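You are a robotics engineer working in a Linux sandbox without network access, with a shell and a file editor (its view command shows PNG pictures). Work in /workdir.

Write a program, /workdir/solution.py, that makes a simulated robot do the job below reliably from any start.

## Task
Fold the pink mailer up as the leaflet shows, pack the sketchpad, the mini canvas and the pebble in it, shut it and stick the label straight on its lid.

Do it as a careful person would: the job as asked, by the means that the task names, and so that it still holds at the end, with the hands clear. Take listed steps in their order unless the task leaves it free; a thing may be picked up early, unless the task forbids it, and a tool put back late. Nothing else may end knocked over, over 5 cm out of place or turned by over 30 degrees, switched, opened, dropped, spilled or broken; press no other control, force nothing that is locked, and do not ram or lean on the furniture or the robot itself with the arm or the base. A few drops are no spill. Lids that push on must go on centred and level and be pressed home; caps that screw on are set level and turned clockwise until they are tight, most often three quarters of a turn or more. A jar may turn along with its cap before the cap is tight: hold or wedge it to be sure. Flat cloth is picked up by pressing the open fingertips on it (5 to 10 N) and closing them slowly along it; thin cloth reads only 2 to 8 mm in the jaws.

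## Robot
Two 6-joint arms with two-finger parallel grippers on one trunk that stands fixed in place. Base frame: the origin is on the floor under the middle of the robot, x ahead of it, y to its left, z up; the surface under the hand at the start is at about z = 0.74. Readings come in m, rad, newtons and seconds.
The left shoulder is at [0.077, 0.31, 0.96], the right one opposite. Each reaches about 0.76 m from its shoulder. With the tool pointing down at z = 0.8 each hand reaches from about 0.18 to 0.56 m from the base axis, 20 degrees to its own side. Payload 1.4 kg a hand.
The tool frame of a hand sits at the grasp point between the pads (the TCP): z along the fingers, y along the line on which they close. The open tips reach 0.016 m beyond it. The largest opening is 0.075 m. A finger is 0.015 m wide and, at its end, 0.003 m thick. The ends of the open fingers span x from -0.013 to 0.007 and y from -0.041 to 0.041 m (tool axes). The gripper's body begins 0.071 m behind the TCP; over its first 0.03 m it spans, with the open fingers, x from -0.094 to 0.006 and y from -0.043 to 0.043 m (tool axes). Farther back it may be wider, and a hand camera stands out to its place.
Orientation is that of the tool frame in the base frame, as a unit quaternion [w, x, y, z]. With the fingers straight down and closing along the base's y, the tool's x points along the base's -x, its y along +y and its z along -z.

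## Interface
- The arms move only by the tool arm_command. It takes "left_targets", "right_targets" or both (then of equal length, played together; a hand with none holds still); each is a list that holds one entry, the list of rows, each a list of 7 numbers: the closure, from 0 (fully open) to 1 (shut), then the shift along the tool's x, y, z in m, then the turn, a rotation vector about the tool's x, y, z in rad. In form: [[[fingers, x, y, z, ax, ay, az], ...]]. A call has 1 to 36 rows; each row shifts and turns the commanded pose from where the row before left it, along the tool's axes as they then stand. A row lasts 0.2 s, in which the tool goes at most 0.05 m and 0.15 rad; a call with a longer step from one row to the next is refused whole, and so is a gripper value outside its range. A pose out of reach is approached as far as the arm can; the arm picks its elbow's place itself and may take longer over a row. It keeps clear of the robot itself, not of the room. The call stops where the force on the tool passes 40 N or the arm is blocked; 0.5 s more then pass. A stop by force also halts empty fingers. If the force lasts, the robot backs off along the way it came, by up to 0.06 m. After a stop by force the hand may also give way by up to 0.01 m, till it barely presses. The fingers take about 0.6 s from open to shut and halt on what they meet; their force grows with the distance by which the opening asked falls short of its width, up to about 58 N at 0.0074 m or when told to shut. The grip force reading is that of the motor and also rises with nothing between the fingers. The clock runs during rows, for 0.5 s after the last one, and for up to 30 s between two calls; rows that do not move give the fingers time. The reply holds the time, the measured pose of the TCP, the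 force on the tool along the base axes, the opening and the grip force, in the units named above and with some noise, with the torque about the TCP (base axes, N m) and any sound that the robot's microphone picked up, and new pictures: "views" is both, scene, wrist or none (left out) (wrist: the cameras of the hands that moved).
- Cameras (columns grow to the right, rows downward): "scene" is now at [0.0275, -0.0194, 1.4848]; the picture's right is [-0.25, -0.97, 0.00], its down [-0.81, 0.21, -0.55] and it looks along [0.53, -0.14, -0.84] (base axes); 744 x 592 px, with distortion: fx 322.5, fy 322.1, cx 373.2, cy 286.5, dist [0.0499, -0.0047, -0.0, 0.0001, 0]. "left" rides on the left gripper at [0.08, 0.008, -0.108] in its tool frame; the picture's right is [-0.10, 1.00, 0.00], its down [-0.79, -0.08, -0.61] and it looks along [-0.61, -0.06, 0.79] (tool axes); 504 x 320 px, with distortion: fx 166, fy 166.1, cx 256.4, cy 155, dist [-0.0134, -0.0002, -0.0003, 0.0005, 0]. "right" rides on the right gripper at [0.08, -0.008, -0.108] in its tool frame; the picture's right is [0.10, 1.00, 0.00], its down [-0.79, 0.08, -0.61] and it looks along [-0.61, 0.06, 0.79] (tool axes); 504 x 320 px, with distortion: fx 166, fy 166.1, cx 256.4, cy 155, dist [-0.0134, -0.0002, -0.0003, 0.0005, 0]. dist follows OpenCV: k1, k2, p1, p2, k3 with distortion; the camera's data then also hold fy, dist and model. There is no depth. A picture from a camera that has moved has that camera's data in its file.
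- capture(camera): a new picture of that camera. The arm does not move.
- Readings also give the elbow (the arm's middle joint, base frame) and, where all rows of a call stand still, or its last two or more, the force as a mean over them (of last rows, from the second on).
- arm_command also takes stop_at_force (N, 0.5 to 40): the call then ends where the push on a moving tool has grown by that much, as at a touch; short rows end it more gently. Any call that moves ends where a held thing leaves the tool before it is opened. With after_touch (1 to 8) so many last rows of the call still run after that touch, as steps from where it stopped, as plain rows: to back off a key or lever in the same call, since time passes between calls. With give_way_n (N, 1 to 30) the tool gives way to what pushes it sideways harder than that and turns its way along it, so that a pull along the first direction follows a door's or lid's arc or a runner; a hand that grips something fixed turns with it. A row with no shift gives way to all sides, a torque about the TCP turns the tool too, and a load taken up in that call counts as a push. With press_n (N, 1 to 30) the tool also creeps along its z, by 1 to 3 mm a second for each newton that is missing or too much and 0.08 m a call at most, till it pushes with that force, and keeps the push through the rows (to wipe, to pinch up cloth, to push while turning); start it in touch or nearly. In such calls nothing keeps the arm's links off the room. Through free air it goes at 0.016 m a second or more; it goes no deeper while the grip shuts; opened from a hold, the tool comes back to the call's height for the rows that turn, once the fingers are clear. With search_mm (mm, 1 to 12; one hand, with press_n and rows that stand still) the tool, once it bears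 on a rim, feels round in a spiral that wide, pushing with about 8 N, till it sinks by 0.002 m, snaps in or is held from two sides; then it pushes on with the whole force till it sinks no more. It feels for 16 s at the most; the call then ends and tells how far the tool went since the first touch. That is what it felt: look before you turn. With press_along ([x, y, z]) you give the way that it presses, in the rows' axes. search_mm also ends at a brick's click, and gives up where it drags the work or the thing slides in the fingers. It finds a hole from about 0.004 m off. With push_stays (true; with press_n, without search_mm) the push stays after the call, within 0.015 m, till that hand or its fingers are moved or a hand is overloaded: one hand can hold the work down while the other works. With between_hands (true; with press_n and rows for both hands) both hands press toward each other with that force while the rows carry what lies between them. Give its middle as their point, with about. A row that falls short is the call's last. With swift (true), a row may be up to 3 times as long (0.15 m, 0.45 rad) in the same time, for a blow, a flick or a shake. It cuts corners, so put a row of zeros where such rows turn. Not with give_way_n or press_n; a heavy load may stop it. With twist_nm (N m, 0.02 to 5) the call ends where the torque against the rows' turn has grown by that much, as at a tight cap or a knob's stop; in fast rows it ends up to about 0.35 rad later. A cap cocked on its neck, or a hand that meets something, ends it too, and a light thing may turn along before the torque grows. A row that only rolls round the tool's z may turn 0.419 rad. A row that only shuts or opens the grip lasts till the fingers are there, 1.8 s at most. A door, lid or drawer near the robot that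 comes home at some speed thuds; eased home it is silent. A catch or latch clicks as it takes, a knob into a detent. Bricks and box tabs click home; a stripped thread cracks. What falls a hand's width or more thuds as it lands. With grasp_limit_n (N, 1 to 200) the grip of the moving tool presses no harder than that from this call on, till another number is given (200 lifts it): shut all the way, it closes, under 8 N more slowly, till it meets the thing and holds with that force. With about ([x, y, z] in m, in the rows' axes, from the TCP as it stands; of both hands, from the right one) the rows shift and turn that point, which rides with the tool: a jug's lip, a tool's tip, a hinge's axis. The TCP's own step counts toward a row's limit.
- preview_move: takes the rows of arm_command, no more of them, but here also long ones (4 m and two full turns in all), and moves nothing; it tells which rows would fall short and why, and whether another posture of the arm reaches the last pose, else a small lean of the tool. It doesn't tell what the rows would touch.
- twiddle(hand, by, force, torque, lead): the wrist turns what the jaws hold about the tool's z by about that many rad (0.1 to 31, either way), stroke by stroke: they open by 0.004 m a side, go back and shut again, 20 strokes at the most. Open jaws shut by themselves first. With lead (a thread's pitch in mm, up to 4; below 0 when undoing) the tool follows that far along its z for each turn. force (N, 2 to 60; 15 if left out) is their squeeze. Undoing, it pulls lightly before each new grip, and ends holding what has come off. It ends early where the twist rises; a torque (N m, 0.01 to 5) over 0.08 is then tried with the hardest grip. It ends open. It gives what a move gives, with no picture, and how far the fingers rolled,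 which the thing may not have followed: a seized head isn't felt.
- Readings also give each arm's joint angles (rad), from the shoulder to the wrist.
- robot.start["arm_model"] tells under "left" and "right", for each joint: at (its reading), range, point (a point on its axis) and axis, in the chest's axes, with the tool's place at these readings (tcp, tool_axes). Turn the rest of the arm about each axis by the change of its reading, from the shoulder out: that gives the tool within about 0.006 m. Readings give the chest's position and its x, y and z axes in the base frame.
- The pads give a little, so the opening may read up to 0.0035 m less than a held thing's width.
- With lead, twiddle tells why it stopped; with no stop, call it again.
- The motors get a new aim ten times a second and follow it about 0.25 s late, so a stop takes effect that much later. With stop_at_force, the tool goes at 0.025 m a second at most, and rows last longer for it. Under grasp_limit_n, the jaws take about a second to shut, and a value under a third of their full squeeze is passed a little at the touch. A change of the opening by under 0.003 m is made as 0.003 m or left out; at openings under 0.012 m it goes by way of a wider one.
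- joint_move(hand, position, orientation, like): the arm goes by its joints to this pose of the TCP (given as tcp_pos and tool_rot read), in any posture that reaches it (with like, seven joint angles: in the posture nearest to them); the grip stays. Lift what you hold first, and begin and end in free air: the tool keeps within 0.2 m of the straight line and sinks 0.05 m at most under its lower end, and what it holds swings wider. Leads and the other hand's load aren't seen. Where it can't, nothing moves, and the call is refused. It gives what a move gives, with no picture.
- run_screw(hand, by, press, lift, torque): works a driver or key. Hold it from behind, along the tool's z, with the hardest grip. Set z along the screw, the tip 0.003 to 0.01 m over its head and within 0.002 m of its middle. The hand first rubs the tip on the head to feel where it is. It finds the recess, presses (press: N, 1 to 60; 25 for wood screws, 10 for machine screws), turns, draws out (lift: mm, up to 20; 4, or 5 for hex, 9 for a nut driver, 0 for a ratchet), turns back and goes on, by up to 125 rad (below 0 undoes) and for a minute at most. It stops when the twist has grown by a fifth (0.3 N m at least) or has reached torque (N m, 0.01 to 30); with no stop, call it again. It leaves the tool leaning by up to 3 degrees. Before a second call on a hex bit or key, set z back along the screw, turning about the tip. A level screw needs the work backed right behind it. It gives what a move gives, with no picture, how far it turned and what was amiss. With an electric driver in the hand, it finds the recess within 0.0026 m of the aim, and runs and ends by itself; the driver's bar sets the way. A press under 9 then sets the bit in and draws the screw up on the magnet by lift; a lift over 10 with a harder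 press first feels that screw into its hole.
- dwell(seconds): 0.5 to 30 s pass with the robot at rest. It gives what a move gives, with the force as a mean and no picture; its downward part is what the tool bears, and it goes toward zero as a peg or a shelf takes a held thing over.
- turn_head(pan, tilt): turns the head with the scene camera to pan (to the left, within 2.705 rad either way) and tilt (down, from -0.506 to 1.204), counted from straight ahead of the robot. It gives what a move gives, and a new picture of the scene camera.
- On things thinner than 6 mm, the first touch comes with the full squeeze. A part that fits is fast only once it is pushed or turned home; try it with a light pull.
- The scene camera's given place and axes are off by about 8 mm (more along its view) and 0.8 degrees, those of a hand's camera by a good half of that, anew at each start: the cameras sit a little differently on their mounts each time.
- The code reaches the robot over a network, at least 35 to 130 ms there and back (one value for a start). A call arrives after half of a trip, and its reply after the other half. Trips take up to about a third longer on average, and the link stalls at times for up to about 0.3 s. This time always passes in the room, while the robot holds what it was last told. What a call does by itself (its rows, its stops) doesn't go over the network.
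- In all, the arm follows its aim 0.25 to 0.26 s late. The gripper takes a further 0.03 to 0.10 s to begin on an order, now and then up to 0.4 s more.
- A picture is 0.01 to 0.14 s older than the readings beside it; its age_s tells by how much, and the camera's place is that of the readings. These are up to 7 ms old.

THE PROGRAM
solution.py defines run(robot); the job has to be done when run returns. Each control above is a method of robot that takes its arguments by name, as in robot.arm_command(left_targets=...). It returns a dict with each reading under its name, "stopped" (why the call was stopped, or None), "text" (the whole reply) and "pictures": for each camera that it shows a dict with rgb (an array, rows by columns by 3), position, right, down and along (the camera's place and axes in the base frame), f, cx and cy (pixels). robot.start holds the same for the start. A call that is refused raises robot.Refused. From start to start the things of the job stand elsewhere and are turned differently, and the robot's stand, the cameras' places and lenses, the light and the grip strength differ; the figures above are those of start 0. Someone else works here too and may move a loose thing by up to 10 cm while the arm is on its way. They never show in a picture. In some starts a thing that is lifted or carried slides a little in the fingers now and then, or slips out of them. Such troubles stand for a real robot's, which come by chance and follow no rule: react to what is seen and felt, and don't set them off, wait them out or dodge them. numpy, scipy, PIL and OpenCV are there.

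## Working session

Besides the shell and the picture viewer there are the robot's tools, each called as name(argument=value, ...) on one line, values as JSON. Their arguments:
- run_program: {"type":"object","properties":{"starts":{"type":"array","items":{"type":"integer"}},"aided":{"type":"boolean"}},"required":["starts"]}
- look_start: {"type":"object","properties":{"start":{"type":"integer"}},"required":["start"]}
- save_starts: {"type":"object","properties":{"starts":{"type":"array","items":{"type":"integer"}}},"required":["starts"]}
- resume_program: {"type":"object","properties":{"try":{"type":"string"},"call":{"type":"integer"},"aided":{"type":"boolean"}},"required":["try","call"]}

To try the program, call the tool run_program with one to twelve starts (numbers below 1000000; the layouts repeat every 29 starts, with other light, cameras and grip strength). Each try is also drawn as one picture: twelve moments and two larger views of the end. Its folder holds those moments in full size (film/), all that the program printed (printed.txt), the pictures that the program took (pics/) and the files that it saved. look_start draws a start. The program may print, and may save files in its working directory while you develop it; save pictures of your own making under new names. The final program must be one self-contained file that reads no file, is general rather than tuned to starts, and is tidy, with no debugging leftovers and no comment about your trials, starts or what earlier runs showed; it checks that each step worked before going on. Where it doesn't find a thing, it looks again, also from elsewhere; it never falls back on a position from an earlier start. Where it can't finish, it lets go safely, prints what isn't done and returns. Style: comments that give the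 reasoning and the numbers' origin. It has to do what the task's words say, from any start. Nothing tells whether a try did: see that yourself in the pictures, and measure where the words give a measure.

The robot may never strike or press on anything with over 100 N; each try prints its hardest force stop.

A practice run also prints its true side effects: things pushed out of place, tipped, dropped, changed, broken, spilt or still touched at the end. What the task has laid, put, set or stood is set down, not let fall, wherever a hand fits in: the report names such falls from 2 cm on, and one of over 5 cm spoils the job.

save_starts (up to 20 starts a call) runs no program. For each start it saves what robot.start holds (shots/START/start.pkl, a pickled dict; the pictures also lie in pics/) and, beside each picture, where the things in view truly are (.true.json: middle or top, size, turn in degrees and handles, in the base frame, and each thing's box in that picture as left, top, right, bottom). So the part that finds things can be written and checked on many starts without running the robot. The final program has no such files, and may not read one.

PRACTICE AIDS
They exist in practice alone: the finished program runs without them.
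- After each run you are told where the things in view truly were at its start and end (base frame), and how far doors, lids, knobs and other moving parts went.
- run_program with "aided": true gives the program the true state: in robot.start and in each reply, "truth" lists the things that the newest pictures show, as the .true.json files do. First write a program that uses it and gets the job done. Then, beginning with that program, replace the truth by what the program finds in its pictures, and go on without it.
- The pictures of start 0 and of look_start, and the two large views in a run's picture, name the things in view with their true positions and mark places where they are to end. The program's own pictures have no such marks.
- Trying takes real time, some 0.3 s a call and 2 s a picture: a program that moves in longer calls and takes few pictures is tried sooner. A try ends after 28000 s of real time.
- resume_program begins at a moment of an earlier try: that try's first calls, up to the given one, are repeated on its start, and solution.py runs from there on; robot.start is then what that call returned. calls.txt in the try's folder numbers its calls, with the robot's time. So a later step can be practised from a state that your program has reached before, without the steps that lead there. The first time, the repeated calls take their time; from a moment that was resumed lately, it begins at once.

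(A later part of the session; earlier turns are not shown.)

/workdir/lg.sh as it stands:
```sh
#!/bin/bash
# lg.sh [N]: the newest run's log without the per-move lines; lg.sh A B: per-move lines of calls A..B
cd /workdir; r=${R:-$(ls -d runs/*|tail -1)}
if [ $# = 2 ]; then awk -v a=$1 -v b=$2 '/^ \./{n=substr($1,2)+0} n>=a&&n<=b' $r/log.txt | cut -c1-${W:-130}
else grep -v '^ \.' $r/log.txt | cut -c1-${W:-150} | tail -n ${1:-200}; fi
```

run_program(starts=[7,5,8,9,13,16], aided=true)

```text
start 7: the program ran to its end; ended at 716 s after 301 calls; force stops 0; side effects: mailer right back ear is still touched; mailer left back ear is still touched; mailer flap is still touched; picture: runs/068_start7/film.png
truly, at the start (base frame, m): pink mailer middle [0.429, -0.146, 0.741], turned -77.0 degrees; sketchpad middle [0.447, 0.382, 0.754], turned -40.0 degrees; pink mailer inside top [0.433, -0.145, 0.743], turned -77.0 degrees; mini canvas middle [0.537, 0.363, 0.754], turned -124.0 degrees; pebble middle [0.487, 0.3, 0.755], turned 52.0 degrees; label middle [0.614, 0.251, 0.821], turned -128.0 degrees; pink mailer left front ear middle [0.316, -0.053, 0.741], turned to -0.0 degrees (shut 90.0, open 0.0); pink mailer left wall top middle [0.394, 0.01, 0.741], turned to 0.0 degrees (shut 90.0, open 0.0); pink mailer left inner wall middle [0.386, 0.043, 0.741], turned to 0.0 degrees (shut 90.0, open 0.0); pink mailer left outer wall middle [0.401, -0.024, 0.741], turned to -0.0 degrees (shut 90.0, open 0.0); pink mailer front wall middle [0.341, -0.166, 0.741], turned to 0.0 degrees (shut 90.0, open 0.0); pink mailer left back ear middle [0.49, -0.013, 0.741], turned to 0.0 degrees (shut 90.0, open 0.0); pink mailer back wall middle [0.518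, -0.126, 0.741], turned to -0.0 degrees (shut 90.0, open 0.0); pink mailer right front ear middle [0.368, -0.279, 0.741], turned to -0.0 degrees (shut 90.0, open 0.0); pink mailer left lid wing middle [0.581, -0.003, 0.741], turned to 0.0 degrees (shut 90.0, open 0.0); pink mailer right outer wall middle [0.457, -0.268, 0.741], turned to -0.0 degrees (shut 90.0, open 0.0)
truly, at the end (base frame, m): pink mailer middle [0.418, -0.127, 0.742], turned -109.0 degrees; pink mailer inside top [0.422, -0.128, 0.743], turned -109.0 degrees; mini canvas middle [0.537, 0.363, 0.754], turned -124.0 degrees; label middle [0.614, 0.251, 0.821], turned -128.0 degrees; pink mailer left back ear middle [0.477, -0.051, 0.771], turned to 88.0 degrees (shut 90.0, open 0.0); pink mailer left outer wall middle [0.456, -0.014, 0.76], turned to 36.4 degrees (shut 90.0, open 0.0); pink mailer left wall top middle [0.465, 0.01, 0.782], turned to 45.2 degrees (shut 90.0, open 0.0); pink mailer right front ear middle [0.325, -0.206, 0.779], turned to 56.2 degrees (shut 90.0, open 0.0); pink mailer left inner wall middle [0.464, 0.008, 0.817], turned to 13.1 degrees (shut 90.0, open 0.0); pink mailer right back ear middle [0.418, -0.223, 0.771], turned to 87.0 degrees (shut 90.0, open 0.0); pink mailer left front ear middle [0.392, -0.015, 0.781], turned to 73.0 degrees (shut 90.0, open 0.0); pink mailer right outer wall middle [0.378, -0.245, 0.742], turned to 0.1 degrees (shut 90.0, open 0.0); pink mailer left lid wing middle [0.505, -0.045, 0.863], turned to -0.7 degrees (shut 90.0, open 0.0); pink mailer right wall top middle [0.366, -0.278, 0.742], turned to -0.1 degrees (shut 90.0, open 0.0); pink mailer right lid wing middle [0.438, -0.245, 0.863], turned to -1.2 degrees (shut 90.0,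 open 0.0); pink mailer back wall middle [0.473, -0.146, 0.773], turned to 92.3 degrees (shut 90.0, open 0.0)
truly, parts that move: pink mailer left front ear turns from 90 (shut) to 0 (open) degrees: -0 at the start, -0 to 139.5 on the way, 73 at the end; pink mailer left wall top turns from 90 (shut) to 0 (open) degrees: 0 at the start, -0.3 to 103.8 on the way, 45.2 at the end; pink mailer left inner wall turns from 90 (shut) to 0 (open) degrees: 0 at the start, 0 to 48.2 on the way, 13.1 at the end; pink mailer left outer wall turns from 90 (shut) to 0 (open) degrees: -0 at the start, -0.1 to 88 on the way, 36.4 at the end; pink mailer front wall turns from 90 (shut) to 0 (open) degrees: 0 at the start, -0.6 to 80.7 on the way, 48.4 at the end; pink mailer left back ear turns from 90 (shut) to 0 (open) degrees: 0 at the start, 0 to 147.3 on the way, 88 at the end; pink mailer back wall turns from 90 (shut) to 0 (open) degrees: -0 at the start, -0.4 to 92.3 on the way, 92.3 at the end; pink mailer right front ear turns from 90 (shut) to 0 (open) degrees: -0 at the start, -0 to 142.8 on the way, 56.2 at the end

start 5: the program ran to its end; ended at 672 s after 281 calls; force stops 0; side effects: mailer right back ear is still touched; picture: runs/068_start5/film.png
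truly, at the start (base frame, m): pink mailer middle [0.395, -0.132, 0.741], turned -70.0 degrees; sketchpad middle [0.414, 0.235, 0.754], turned -14.0 degrees; pink mailer inside top [0.399, -0.13, 0.743], turned -70.0 degrees; mini canvas middle [0.503, 0.257, 0.754], turned -98.0 degrees; pebble middle [0.486, 0.179, 0.755], turned 78.0 degrees; label middle [0.622, 0.191, 0.821], turned -102.0 degrees; pink mailer left front ear middle [0.272, -0.053, 0.741], turned to -0.0 degrees (shut 90.0, open 0.0); pink mailer left outer wall middle [0.352, -0.014, 0.741], turned to -0.0 degrees (shut 90.0, open 0.0); pink mailer left wall top middle [0.341, 0.018, 0.741], turned to 0.0 degrees (shut 90.0, open 0.0); pink mailer left inner wall middle [0.329, 0.051, 0.741], turned to 0.0 degrees (shut 90.0, open 0.0); pink mailer front wall middle [0.311, -0.163, 0.741], turned to 0.0 degrees (shut 90.0, open 0.0); pink mailer left back ear middle [0.439, 0.008, 0.741], turned to 0.0 degrees (shut 90.0, open 0.0); small grey board middle [0.553, 0.205, 0.743], turned -102.0 degrees; pink mailer back wall middle [0.481, -0.101, 0.741], turned to -0.0 degrees (shut 90.0, open 0.0); pink mailer right front ear middle [0.352, -0.271, 0.741], turned to -0.0 degrees (shut 90.0, open 0.0); pink mailer left lid wing middle [0.528, 0.029, 0.741], turned to 0.0 degrees (shut 90.0, open 0.0)
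truly, at the end (base frame, m): pink mailer middle [0.409, -0.112, 0.742], turned -121.0 degrees; sketchpad middle [0.414, 0.235, 0.754], turned -14.0 degrees; pink mailer inside top [0.412, -0.114, 0.743], turned -121.0 degrees; mini canvas middle [0.503, 0.257, 0.754], turned -98.0 degrees; pebble middle [0.486, 0.179, 0.755], turned 78.0 degrees; label middle [0.622, 0.191, 0.821], turned -102.0 degrees; pink mailer right back ear middle [0.391, -0.207, 0.773], turned to 89.6 degrees (shut 90.0, open 0.0); pink mailer right outer wall middle [0.344, -0.219, 0.742], turned to 0.3 degrees (shut 90.0, open 0.0); pink mailer right front ear middle [0.308, -0.165, 0.781], turned to 71.3 degrees (shut 90.0, open 0.0); pink mailer left inner wall middle [0.487, 0.017, 0.795], turned to 2.6 degrees (shut 90.0, open 0.0); pink mailer right wall top middle [0.325, -0.248, 0.742], turned to -0.1 degrees (shut 90.0, open 0.0); pink mailer left front ear middle [0.411, 0.015, 0.776], turned to 42.7 degrees (shut 90.0, open 0.0); pink mailer left lid wing middle [0.521, -0.057, 0.862], turned to -0.8 degrees (shut 90.0, open 0.0); pink mailer right lid wing middle [0.411, -0.237, 0.862], turned to -0.9 degrees (shut 90.0, open 0.0); pink mailer left back ear middle [0.49, -0.047, 0.773], turned to 73.9 degrees (shut 90.0, open 0.0); pink mailer back wall middle [0.461, -0.144, 0.773], turned to 86.7 degrees (shut 90.0, open 0.0)
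truly, parts that move: pink mailer left front ear turns from 90 (shut) to 0 (open) degrees: -0 at the start, -0 to 143.4 on the way, 42.7 at the end; pink mailer left outer wall turns from 90 (shut) to 0 (open) degrees: -0 at the start, -0.1 to 41.7 on the way, 13.9 at the end; pink mailer left wall top turns from 90 (shut) to 0 (open) degrees: 0 at the start, -0.5 to 148.4 on the way, 79.4 at the end; pink mailer left inner wall turns from 90 (shut) to 0 (open) degrees: 0 at the start, -15 to 48.2 on the way, 2.6 at the end; pink mailer front wall turns from 90 (shut) to 0 (open) degrees: 0 at the start, -0.6 to 92.3 on the way, 51.5 at the end; pink mailer left back ear turns from 90 (shut) to 0 (open) degrees: 0 at the start, 0 to 148.4 on the way, 73.9 at the end; pink mailer back wall turns from 90 (shut) to 0 (open) degrees: -0 at the start, -0.4 to 92.3 on the way, 86.7 at the end; pink mailer right front ear turns from 90 (shut) to 0 (open) degrees: -0 at the start, -0 to 136.9 on the way, 71.3 at the end

start 8: the program ran to its end; ended at 230 s after 92 calls; force stops 2, the hardest at 40 N; side effects: mailer back is still touched; mailer left back ear is still touched; picture: runs/068_start8/film.png
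truly, at the start (base frame, m): pink mailer middle [0.437, -0.142, 0.741], turned -110.0 degrees; sketchpad middle [0.415, 0.313, 0.754], turned -21.0 degrees; pink mailer inside top [0.441, -0.144, 0.743], turned -110.0 degrees; mini canvas middle [0.505, 0.324, 0.754], turned -105.0 degrees; pebble middle [0.479, 0.248, 0.755], turned 71.0 degrees; label middle [0.616, 0.243, 0.821], turned -109.0 degrees; pink mailer front wall middle [0.353, -0.111, 0.741], turned to 0.0 degrees (shut 90.0, open 0.0); pink mailer left front ear middle [0.394, -0.002, 0.741], turned to -0.0 degrees (shut 90.0, open 0.0); small grey board middle [0.549, 0.266, 0.743], turned -109.0 degrees; pink mailer right front ear middle [0.313, -0.22, 0.741], turned to -0.0 degrees (shut 90.0, open 0.0); pink mailer left outer wall middle [0.48, -0.025, 0.741], turned to -0.0 degrees (shut 90.0, open 0.0); pink mailer left wall top middle [0.493, 0.008, 0.741], turned to 0.0 degrees (shut 90.0, open 0.0); pink mailer left inner wall middle [0.504, 0.04, 0.741], turned to 0.0 degrees (shut 90.0, open 0.0); pink mailer right outer wall middle [0.394, -0.259, 0.741], turned to -0.0 degrees (shut 90.0, open 0.0); label feeder middle [0.654, 0.23, 0.783], turned -109.0 degrees; pink mailer right wall top middle [0.382, -0.292, 0.741], turned to 0.0 degrees (shut 90.0, open 0.0)
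truly, at the end (base frame, m): pink mailer middle [0.453, -0.142, 0.744], turned -110.0 degrees; sketchpad middle [0.415, 0.313, 0.754], turned -21.0 degrees; pink mailer inside top [0.457, -0.144, 0.745], turned -110.0 degrees; mini canvas middle [0.505, 0.324, 0.754], turned -105.0 degrees; pebble middle [0.479, 0.248, 0.755], turned 71.0 degrees; label middle [0.616, 0.243, 0.821], turned -109.0 degrees; pink mailer left back ear middle [0.56, -0.109, 0.757], turned to 145.3 degrees (shut 90.0, open 0.0); pink mailer back wall middle [0.538, -0.174, 0.742], turned to -0.3 degrees (shut 90.0, open 0.0); pink mailer left outer wall middle [0.496, -0.025, 0.744], turned to 0.1 degrees (shut 90.0, open 0.0); pink mailer left lid wing middle [0.658, -0.105, 0.742], turned to 0.7 degrees (shut 90.0, open 0.0); pink mailer left wall top middle [0.508, 0.008, 0.744], turned to -0.1 degrees (shut 90.0, open 0.0); pink mailer lid middle [0.621, -0.204, 0.741], turned to 1.1 degrees (shut 90.0, open 0.0); pink mailer left inner wall middle [0.519, 0.038, 0.754], turned to 18.7 degrees (shut 90.0, open 0.0); pink mailer right back ear middle [0.503, -0.266, 0.767], turned to 69.2 degrees (shut 90.0, open 0.0); pink mailer left front ear middle [0.409, -0.003, 0.745], turned to 0.8 degrees (shut 90.0, open 0.0); pink mailer front wall middle [0.368, -0.111, 0.745], turned to 0.0 degrees (shut 90.0, open 0.0)
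truly, parts that move: pink mailer front wall turns from 90 (shut) to 0 (open) degrees: 0 at the start, 0 to 0.1 on the way, 0 at the end; pink mailer left front ear turns from 90 (shut) to 0 (open) degrees: -0 at the start, -0 to 0.9 on the way, 0.8 at the end; pink mailer right front ear turns from 90 (shut) to 0 (open) degrees: -0 at the start, -0 to 85.8 on the way, 68.8 at the end; pink mailer left outer wall turns from 90 (shut) to 0 (open) degrees: -0 at the start, -0 to 0.3 on the way, 0.1 at the end; pink mailer left wall top turns from 90 (shut) to 0 (open) degrees: 0 at the start, -0.4 to 0.3 on the way, -0.1 at the end; pink mailer left inner wall turns from 90 (shut) to 0 (open) degrees: 0 at the start, 0 to 19.6 on the way, 18.7 at the end; pink mailer right outer wall turns from 90 (shut) to 0 (open) degrees: -0 at the start, -0.1 to 0.4 on the way, 0.4 at the end; pink mailer right wall top turns from 90 (shut) to 0 (open) degrees: 0 at the start, -0.6 to 3.7 on the way, -0.5 at the end

start 9: the program ran to its end; ended at 169 s after 71 calls; force stops 3, the hardest at 43 N; side effects: mailer right front ear is still touched; picture: runs/068_start9/film.png
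truly, at the start (base frame, m): pink mailer middle [0.468, -0.22, 0.741], turned -129.0 degrees; sketchpad middle [0.395, 0.165, 0.754], turned -13.0 degrees; pink mailer inside top [0.471, -0.222, 0.743], turned -129.0 degrees; mini canvas middle [0.484, 0.188, 0.754], turned -97.0 degrees; pebble middle [0.468, 0.11, 0.755], turned 79.0 degrees; label middle [0.604, 0.124, 0.821], turned -101.0 degrees; pink mailer right front ear middle [0.326, -0.253, 0.741], turned to -0.0 degrees (shut 90.0, open 0.0); pink mailer front wall middle [0.398, -0.163, 0.741], turned to 0.0 degrees (shut 90.0, open 0.0); pink mailer right outer wall middle [0.389, -0.317, 0.741], turned to -0.0 degrees (shut 90.0, open 0.0); pink mailer left front ear middle [0.473, -0.074, 0.741], turned to -0.0 degrees (shut 90.0, open 0.0); pink mailer right wall top middle [0.367, -0.344, 0.741], turned to 0.0 degrees (shut 90.0, open 0.0); pink mailer right inner wall middle [0.345, -0.37, 0.741], turned to 0.0 degrees (shut 90.0, open 0.0); pink mailer left outer wall middle [0.547, -0.123, 0.741], turned to -0.0 degrees (shut 90.0, open 0.0); pink mailer right back ear middle [0.464, -0.366, 0.741], turned to 0.0 degrees (shut 90.0, open 0.0); small grey board middle [0.535, 0.137, 0.743], turned -101.0 degrees; pink mailer back wall middle [0.539, -0.277, 0.741], turned to -0.0 degrees (shut 90.0, open 0.0)
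truly, at the end (base frame, m): pink mailer middle [0.517, -0.169, 0.742], turned -118.0 degrees; sketchpad middle [0.395, 0.166, 0.754], turned -13.0 degrees; pink mailer inside top [0.52, -0.171, 0.743], turned -118.0 degrees; mini canvas middle [0.484, 0.189, 0.754], turned -97.0 degrees; pebble middle [0.468, 0.111, 0.755], turned 79.0 degrees; label middle [0.604, 0.124, 0.821], turned -101.0 degrees; pink mailer right front ear middle [0.393, -0.211, 0.768], turned to 77.5 degrees (shut 90.0, open 0.0); pink mailer front wall middle [0.437, -0.126, 0.742], turned to 0.8 degrees (shut 90.0, open 0.0); pink mailer right outer wall middle [0.457, -0.279, 0.742], turned to 0.2 degrees (shut 90.0, open 0.0); pink mailer right wall top middle [0.441, -0.309, 0.742], turned to -0.2 degrees (shut 90.0, open 0.0); pink mailer right inner wall middle [0.425, -0.338, 0.751], turned to 18.5 degrees (shut 90.0, open 0.0); pink mailer right back ear middle [0.54, -0.313, 0.747], turned to 12.2 degrees (shut 90.0, open 0.0); pink mailer back wall middle [0.596, -0.212, 0.742], turned to -0.1 degrees (shut 90.0, open 0.0); pink mailer left front ear middle [0.493, -0.024, 0.742], turned to 0.6 degrees (shut 90.0, open 0.0); pink mailer left outer wall middle [0.576, -0.059, 0.742], turned to 0.1 degrees (shut 90.0, open 0.0); pink mailer left wall top middle [0.593, -0.028, 0.742], turned to -0.0 degrees (shut 90.0, open 0.0)
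truly, parts that move: pink mailer right front ear turns from 90 (shut) to 0 (open) degrees: -0 at the start, -0 to 77.5 on the way, 77.5 at the end; pink mailer front wall turns from 90 (shut) to 0 (open) degrees: 0 at the start, 0 to 0.8 on the way, 0.8 at the end; pink mailer right outer wall turns from 90 (shut) to 0 (open) degrees: -0 at the start, -0.1 to 0.2 on the way, 0.2 at the end; pink mailer left front ear turns from 90 (shut) to 0 (open) degrees: -0 at the start, -0 to 0.6 on the way, 0.6 at the end; pink mailer right wall top turns from 90 (shut) to 0 (open) degrees: 0 at the start, -0.6 to 3.8 on the way, -0.2 at the end; pink mailer right inner wall turns from 90 (shut) to 0 (open) degrees: 0 at the start, 0 to 46.8 on the way, 18.5 at the end; pink mailer left outer wall turns from 90 (shut) to 0 (open) degrees: -0 at the start, -0 to 0.1 on the way, 0.1 at the end; pink mailer right back ear turns from 90 (shut) to 0 (open) degrees: 0 at the start, 0 to 22 on the way, 12.2 at the end

start 13: the program ran to its end; ended at 735 s after 312 calls; force stops 1, the hardest at 40 N; side effects: mailer flap is still touched; picture: runs/068_start13/film.png
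truly, at the start (base frame, m): pink mailer middle [0.394, -0.259, 0.741], turned -72.0 degrees; sketchpad middle [0.404, 0.048, 0.754], turned -7.0 degrees; pink mailer inside top [0.398, -0.258, 0.743], turned -72.0 degrees; mini canvas middle [0.489, 0.082, 0.754], turned -91.0 degrees; pebble middle [0.482, 0.002, 0.755], turned 85.0 degrees; label middle [0.616, 0.031, 0.821], turned -95.0 degrees; pink mailer front wall middle [0.309, -0.287, 0.741], turned to 0.0 degrees (shut 90.0, open 0.0); pink mailer left front ear middle [0.273, -0.177, 0.741], turned to -0.0 degrees (shut 90.0, open 0.0); pink mailer right front ear middle [0.346, -0.398, 0.741], turned to -0.0 degrees (shut 90.0, open 0.0); pink mailer left outer wall middle [0.355, -0.141, 0.741], turned to -0.0 degrees (shut 90.0, open 0.0); pink mailer right outer wall middle [0.433, -0.378, 0.741], turned to -0.0 degrees (shut 90.0, open 0.0); pink mailer back wall middle [0.48, -0.231, 0.741], turned to -0.0 degrees (shut 90.0, open 0.0); pink mailer left wall top middle [0.344, -0.107, 0.741], turned to 0.0 degrees (shut 90.0, open 0.0); pink mailer right wall top middle [0.444, -0.411, 0.741], turned to 0.0 degrees (shut 90.0, open 0.0); pink mailer left back ear middle [0.443, -0.121, 0.741], turned to 0.0 degrees (shut 90.0, open 0.0); pink mailer right back ear middle [0.515, -0.342, 0.741], turned to 0.0 degrees (shut 90.0, open 0.0)
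truly, at the end (base frame, m): pink mailer middle [0.393, -0.24, 0.742], turned -103.0 degrees; sketchpad middle [0.404, 0.048, 0.754], turned -7.0 degrees; pink mailer inside top [0.397, -0.241, 0.743], turned -103.0 degrees; mini canvas middle [0.489, 0.082, 0.754], turned -91.0 degrees; pebble middle [0.482, 0.002, 0.755], turned 85.0 degrees; label middle [0.616, 0.031, 0.821], turned -95.0 degrees; pink mailer right back ear middle [0.412, -0.344, 0.777], turned to 74.0 degrees (shut 90.0, open 0.0); pink mailer left inner wall middle [0.43, -0.08, 0.794], turned to 12.2 degrees (shut 90.0, open 0.0); pink mailer right lid wing middle [0.454, -0.362, 0.859], turned to -1.4 degrees (shut 90.0, open 0.0); pink mailer left wall top middle [0.428, -0.088, 0.761], turned to 49.9 degrees (shut 90.0, open 0.0); pink mailer right outer wall middle [0.365, -0.362, 0.742], turned to 0.4 degrees (shut 90.0, open 0.0); pink mailer back wall middle [0.458, -0.255, 0.772], turned to 75.4 degrees (shut 90.0, open 0.0); pink mailer lid middle [0.477, -0.259, 0.859], turned to 3.8 degrees (shut 90.0, open 0.0); pink mailer right front ear middle [0.304, -0.325, 0.778], turned to 61.0 degrees (shut 90.0, open 0.0); pink mailer left outer wall middle [0.421, -0.119, 0.749], turned to 14.5 degrees (shut 90.0, open 0.0); pink mailer right wall top middle [0.357, -0.396, 0.742], turned to 0.2 degrees (shut 90.0, open 0.0)
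truly, parts that move: pink mailer front wall turns from 90 (shut) to 0 (open) degrees: 0 at the start, -0.2 to 74.8 on the way, 39.1 at the end; pink mailer left front ear turns from 90 (shut) to 0 (open) degrees: -0 at the start, -0 to 140.2 on the way, 71.4 at the end; pink mailer right front ear turns from 90 (shut) to 0 (open) degrees: -0 at the start, -0 to 143.5 on the way, 61 at the end; pink mailer left outer wall turns from 90 (shut) to 0 (open) degrees: -0 at the start, -0.2 to 42.2 on the way, 14.5 at the end; pink mailer right outer wall turns from 90 (shut) to 0 (open) degrees: -0 at the start, -0.2 to 1.2 on the way, 0.4 at the end; pink mailer back wall turns from 90 (shut) to 0 (open) degrees: -0 at the start, -0.4 to 92.3 on the way, 75.4 at the end; pink mailer left wall top turns from 90 (shut) to 0 (open) degrees: 0 at the start, -0.3 to 100.1 on the way, 49.9 at the end; pink mailer right wall top turns from 90 (shut) to 0 (open) degrees: 0 at the start, -0.4 to 2.8 on the way, 0.2 at the end

start 16: the program ran to its end; ended at 789 s after 326 calls; force stops 0; side effects: mailer flap is still touched; picture: runs/068_start16/film.png
truly, at the start (base frame, m): pink mailer middle [0.359, -0.223, 0.741], turned -56.0 degrees; sketchpad middle [0.542, 0.177, 0.754], turned -163.0 degrees; pink mailer inside top [0.362, -0.221, 0.743], turned -56.0 degrees; mini canvas middle [0.477, 0.113, 0.754], turned 113.0 degrees; pebble middle [0.451, 0.189, 0.755], turned -71.0 degrees; label middle [0.34, 0.109, 0.821], turned 109.0 degrees; pink mailer left outer wall middle [0.288, -0.12, 0.741], turned to -0.0 degrees (shut 90.0, open 0.0); pink mailer left wall top middle [0.269, -0.091, 0.741], turned to 0.0 degrees (shut 90.0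, open 0.0); pink mailer left front ear middle [0.22, -0.178, 0.741], turned to -0.0 degrees (shut 90.0, open 0.0); pink mailer left inner wall middle [0.249, -0.063, 0.741], turned to 0.0 degrees (shut 90.0, open 0.0); pink mailer left back ear middle [0.367, -0.077, 0.741], turned to 0.0 degrees (shut 90.0, open 0.0); pink mailer front wall middle [0.284, -0.274, 0.741], turned to 0.0 degrees (shut 90.0, open 0.0); pink mailer back wall middle [0.434, -0.172, 0.741], turned to -0.0 degrees (shut 90.0, open 0.0); pink mailer left lid wing middle [0.448, -0.035, 0.741], turned to 0.0 degrees (shut 90.0, open 0.0); label feeder middle [0.302, 0.096, 0.783], turned 109.0 degrees; pink mailer lid middle [0.507, -0.122, 0.741], turned to -0.0 degrees (shut 90.0, open 0.0)
truly, at the end (base frame, m): pink mailer middle [0.417, -0.192, 0.741], turned -115.0 degrees; sketchpad middle [0.542, 0.177, 0.754], turned -163.0 degrees; pink mailer inside top [0.421, -0.194, 0.743], turned -115.0 degrees; mini canvas middle [0.477, 0.113, 0.754], turned 113.0 degrees; pebble middle [0.451, 0.189, 0.755], turned -71.0 degrees; label middle [0.34, 0.109, 0.821], turned 109.0 degrees; pink mailer right back ear middle [0.415, -0.299, 0.777], turned to 73.0 degrees (shut 90.0, open 0.0); pink mailer left inner wall middle [0.483, -0.051, 0.796], turned to 15.7 degrees (shut 90.0, open 0.0); pink mailer right lid wing middle [0.449, -0.323, 0.86], turned to -1.3 degrees (shut 90.0, open 0.0); pink mailer left wall top middle [0.483, -0.051, 0.762], turned to 59.0 degrees (shut 90.0, open 0.0); pink mailer back wall middle [0.478, -0.22, 0.772], turned to 75.0 degrees (shut 90.0, open 0.0); pink mailer right front ear middle [0.324, -0.258, 0.78], turned to 70.3 degrees (shut 90.0, open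 0.0); pink mailer right outer wall middle [0.365, -0.305, 0.742], turned to 0.2 degrees (shut 90.0, open 0.0); pink mailer lid middle [0.492, -0.227, 0.859], turned to 7.7 degrees (shut 90.0, open 0.0); pink mailer right wall top middle [0.35, -0.337, 0.742], turned to -0.2 degrees (shut 90.0, open 0.0); pink mailer left outer wall middle [0.47, -0.08, 0.75], turned to 15.5 degrees (shut 90.0, open 0.0)
truly, parts that move: pink mailer left outer wall turns from 90 (shut) to 0 (open) degrees: -0 at the start, -0.5 to 85.5 on the way, 15.5 at the end; pink mailer left wall top turns from 90 (shut) to 0 (open) degrees: 0 at the start, -0.5 to 105.8 on the way, 59 at the end; pink mailer left front ear turns from 90 (shut) to 0 (open) degrees: -0 at the start, -0 to 144.3 on the way, 69.8 at the end; pink mailer left inner wall turns from 90 (shut) to 0 (open) degrees: 0 at the start, 0 to 48.3 on the way, 15.7 at the end; pink mailer left back ear turns from 90 (shut) to 0 (open) degrees: 0 at the start, 0 to 145.9 on the way, 73.3 at the end; pink mailer front wall turns from 90 (shut) to 0 (open) degrees: 0 at the start, -0.5 to 92.3 on the way, 53.3 at the end; pink mailer back wall turns from 90 (shut) to 0 (open) degrees: -0 at the start, -0.3 to 92.3 on the way, 75 at the end; pink mailer left lid wing turns from 90 (shut) to 0 (open) degrees: 0 at the start, -0.7 to 0.5 on the way, -0.6 at the end
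```

```bash
cd /workdir; for s in 7 5; do echo "--- $s"; R=runs/068_start$s W=140 ./lg.sh 500 | sed -n '/== locking the left/,$p' | grep -v '^> overview\|^> bring\|^look.* s \|^> hold_base' | sed 's/; the commanded.*//' | head -42; done
```

```text
--- 7
== locking the left side | call 131 t 307 real 456 [415 -169 -70]
> drag R 1 1 -8 (0.4 -0.09 -119) 
look133 r  245/18 dm[-1 5 1] d[0 1 0] back=-1(-0) Rbe=72(72)
look138 r  247/19 dm[-1 5 -0] d[-1 -3 1] back=-1(0) Rbe=73(73)
> raise_wall R 1 1 20 -42 1 ease 0.27 the other arm 
look143 r  247/19 dm[-1 5 -0] d[1 -0 -0] back=-1(0) Rbe=73(73)
stroke Rbe=88 back=62 dm[1 -6 -1] 
look149 r  151/50 dm[0 4 0] d[1 -2 -1] back=22(22) Rbe=73(73)
stroke Rbe=88 back=83 dm[-0 -6 -1] 
look154 r  160/38 dm[-0 4 0] d[-1 -2 -1] back=34(34) Rbe=73(73)
stroke Rbe=88 back=92 dm[-1 -4 -1] 
> hold_ear L -1 -33 
look161 l  199/59 dm[-3 5 1] d[-4 1 -0] front=37 back=91(92) lid=1 Lbe=75(74) Lo=2
> capture R 1 12 
look166 r  222/35 dm[-3 5 1] d[1 1 -0] front=36 back=91(92) Lbe=75(90) Lo=2(12) Rfe=72(72) Rbe=86
one Lbe=90 Lo=12 Rfe=88 dm[3 -5 -1] 
> roll_side L -1 -38 44 ease 0.88 the other arm 
look172 l  227/56 dm[-3 7 1] d[1 3 0] front=89 back=89(90) Lo=9(11) Lt=50(52) Li=17(12) Rfe=86(95)
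rest Lfe=74 Lo=17 Ro=11 dm[3 -13 -3] tilt 11
shut Lbe=89 Lfe=90 Lo=88 Rbe=70 Rfe=69 dm[3 -25 -8] 
look178 l BAD 42/83 dm[-14 27 13] d[-4 -14 -7] Lfe=81(74) Lo=90(47) Lt=90(46) Li=90(13) Rfe=86(61) Rbe=86(65)
locking the left side: the mailer is not as it was thought to be
== looking round | call 178 t 415 real 609 [405 -91 -120]
look186 r  238/58 dm[-1 5 0] d[-0 -0 0] Rfe=86(61) Rbe=86(73)
look187 r  234/55 dm[-1 5 0] d[0 0 -0] base=0 front=48(50) back=46(47) Lo=45 Lt=48 Li=13 Rfe=86(61) Rbe=86(73)
== locking the left side | call 187 t 437 real 631 [417 -100 -134]
> drag R 1 1 -8 (0.4 -0.12 -119) 
look189 r  172/72 dm[-1 6 1] d[-1 1 0] back=46(47) Rfe=86(61) Rbe=86(73)
look194 r  179/56 dm[-1 6 0] d[3 -1 -0] back=46(47) Rfe=86(61) Rbe=86(73)
> raise_wall R 1 1 25 -42 1 
look199 r  159/52 dm[-1 5 0] d[-0 -0 0] back=46(47) Lfe=81(73) Lbe=80(73) Rfe=86(61) Rbe=86(73)
stroke Rfe=61 back=86 dm[2 -4 -0] 
> hold_ear L -1 -33 
look207 l  164/54 dm[-2 5 1] d[0 1 1] front=51 back=86 lid=-3 Lfe=81(73) Lbe=85 Lo=43(42) Rfe=86(61)
> capture R 1 12 
look212 r  185/34 dm[-1 7 1] d[1 -4 4] front=49 back=91(91) Lfe=81(73) Lo=43(29) Rfe=86(61) Rbe=88
one Lfe=73 Lo=28 Rbe=73 Rfe=58 dm[1 -7 -1] 
locking the left side: the finger has slipped off the front ear
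== looking round | call 214 t 500 real 696 [409 -121 -115]
look222 r  275/51 dm[-1 5 0] d[0 0 -0] Rfe=86(58) Rbe=88(69)
look223 r  278/54 dm[-1 5 0] d[0 0 -0] base=-0 front=48(49) back=46(46) Rfe=86(58) Rbe=86(69)
== locking the left side | call 223 t 520 real 717 [410 -121 -114]
--- 5
== locking the left side | call 137 t 306 real 465 [431 -173 -86]
> drag R 1 1 -8 (0.42 -0.09 -119) 
look139 r  244/19 dm[-1 -3 -1] d[1 -2 -0] back=-1(-0) Rbe=74(74)
look144 r  248/18 dm[0 -0 0] d[-1 -2 -0] back=-1(0) Rbe=75(75)
> raise_wall R 1 1 20 -42 1 ease 0.68 a joint ends 
look149 r  242/18 dm[-0 -1 0] d[-0 -1 -0] back=-2(0) Rbe=75(75)
stroke Rbe=89 back=62 dm[0 -1 -0] 
look155 r  148/51 dm[1 -2 -1] d[1 -3 -1] back=20(21) Rbe=75(75)
stroke Rbe=88 back=82 dm[-1 -0 -0] 
look160 r  142/41 dm[1 -2 -1] d[-0 -2 -1] back=33(34) Rbe=75(75)
stroke Rbe=89 back=92 dm[-2 -0 -0] 
> hold_ear L -1 -33 
look167 l  196/65 dm[2 -1 -1] d[0 -1 -1] front=34 back=90(92) lid=2 Lbe=71(71) Lo=1
> capture R 1 0 
look172 r  184/24 dm[-2 -2 -1] d[-1 2 -1] front=33 back=90(92) Lbe=71(90) Lo=1(12) Rfe=70(71) Rbe=85
one Lbe=90 Lo=11 dm[2 2 1] 
> roll_side L -1 -18 32 ease -0.18 out of reach SLACK
look178 l  201/60 dm[-2 -0 -0] d[-0 1 0] front=92(91) back=86 Lo=3(4) Lt=49(51) Li=16(13) Rfe=86(74)
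rest Li=21 Lt=56 Rbe=123 Rfe=110 back=92 dm[-16 -34 -2] 
shut Lbe=74 Lfe=70 Li=-15 Lt=148 Rbe=121 Rfe=103 dm[-13 -32 -3] 
look185 l BAD 48/115 dm[25 15 -1] d[-15 -18 -2] front=92(52) back=86(48) Lfe=81(42) Lo=90 Lt=90(80) Li=90(3) Rfe=86(72) Rbe=86(142)
locking the left side: the mailer is not as it was thought to be
== looking round | call 185 t 414 real 618 [423 -98 -122]
look194 r  240/55 dm[-2 -2 -1] d[1 0 0] Rfe=86(72)
look195 r  253/66 dm[-2 -1 -1] d[1 1 -0] base=-0 front=51(52) back=43(45) Lo=1 Lt=51 Li=18 Rfe=86(72)
== locking the left side | call 195 t 437 real 642 [418 -106 -120]
> drag R 1 1 -8 (0.4 -0.12 -119) 
look197 r  160/69 dm[-2 -0 -0] d[0 0 0] back=43(45) Rfe=86(72) Rbe=86(80)
look202 r  157/68 dm[-1 -1 -0] d[4 0 -1] back=44(46) Rfe=86(71) Rbe=86(80)
> raise_wall R 1 1 25 -42 1 
look207 r  136/51 dm[-2 -0 0] d[-1 0 0] back=44(46) Lfe=81(42) Lo=1(14) Lt=51(79) Rfe=86(71) Rbe=86(80)
stroke Lbe=74 Rfe=71 back=87 dm[3 1 -0] 
> hold_ear L -1 -33 
look215 l BAD 151/138 dm[-3 -0 0] d[3 -1 -1] front=51 back=92(87) lid=2 Lfe=81(43) Lbe=81(74) Lo=1 Li=18(3) Rfe=86(71)
locking the left side: the mailer is not as it was thought to be
== looking round | call 215 t 489 real 692 [408 -116 -120]
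look223 r  249/67 dm[-3 -1 -1] d[0 1 -0] Rfe=86(71)
look224 r  263/62 dm[-3 -2 -1] d[-0 -0 -0] base=-1 front=51(52) back=44(46) Rfe=86(71) Rbe=78(80)
== locking the left side | call 224 t 511 real 714 [407 -117 -121]
> raise_wall R 1 1 25 -42 1 
look229 r  165/60 dm[-4 -1 -1] d[-1 0 0] back=45(46) Lfe=81(43) Lo=1(14) Rfe=86(71) Rbe=80(80)
stroke Lbe=74 Rbe=90 Rfe=71 back=86 dm[4 2 -0] 
```

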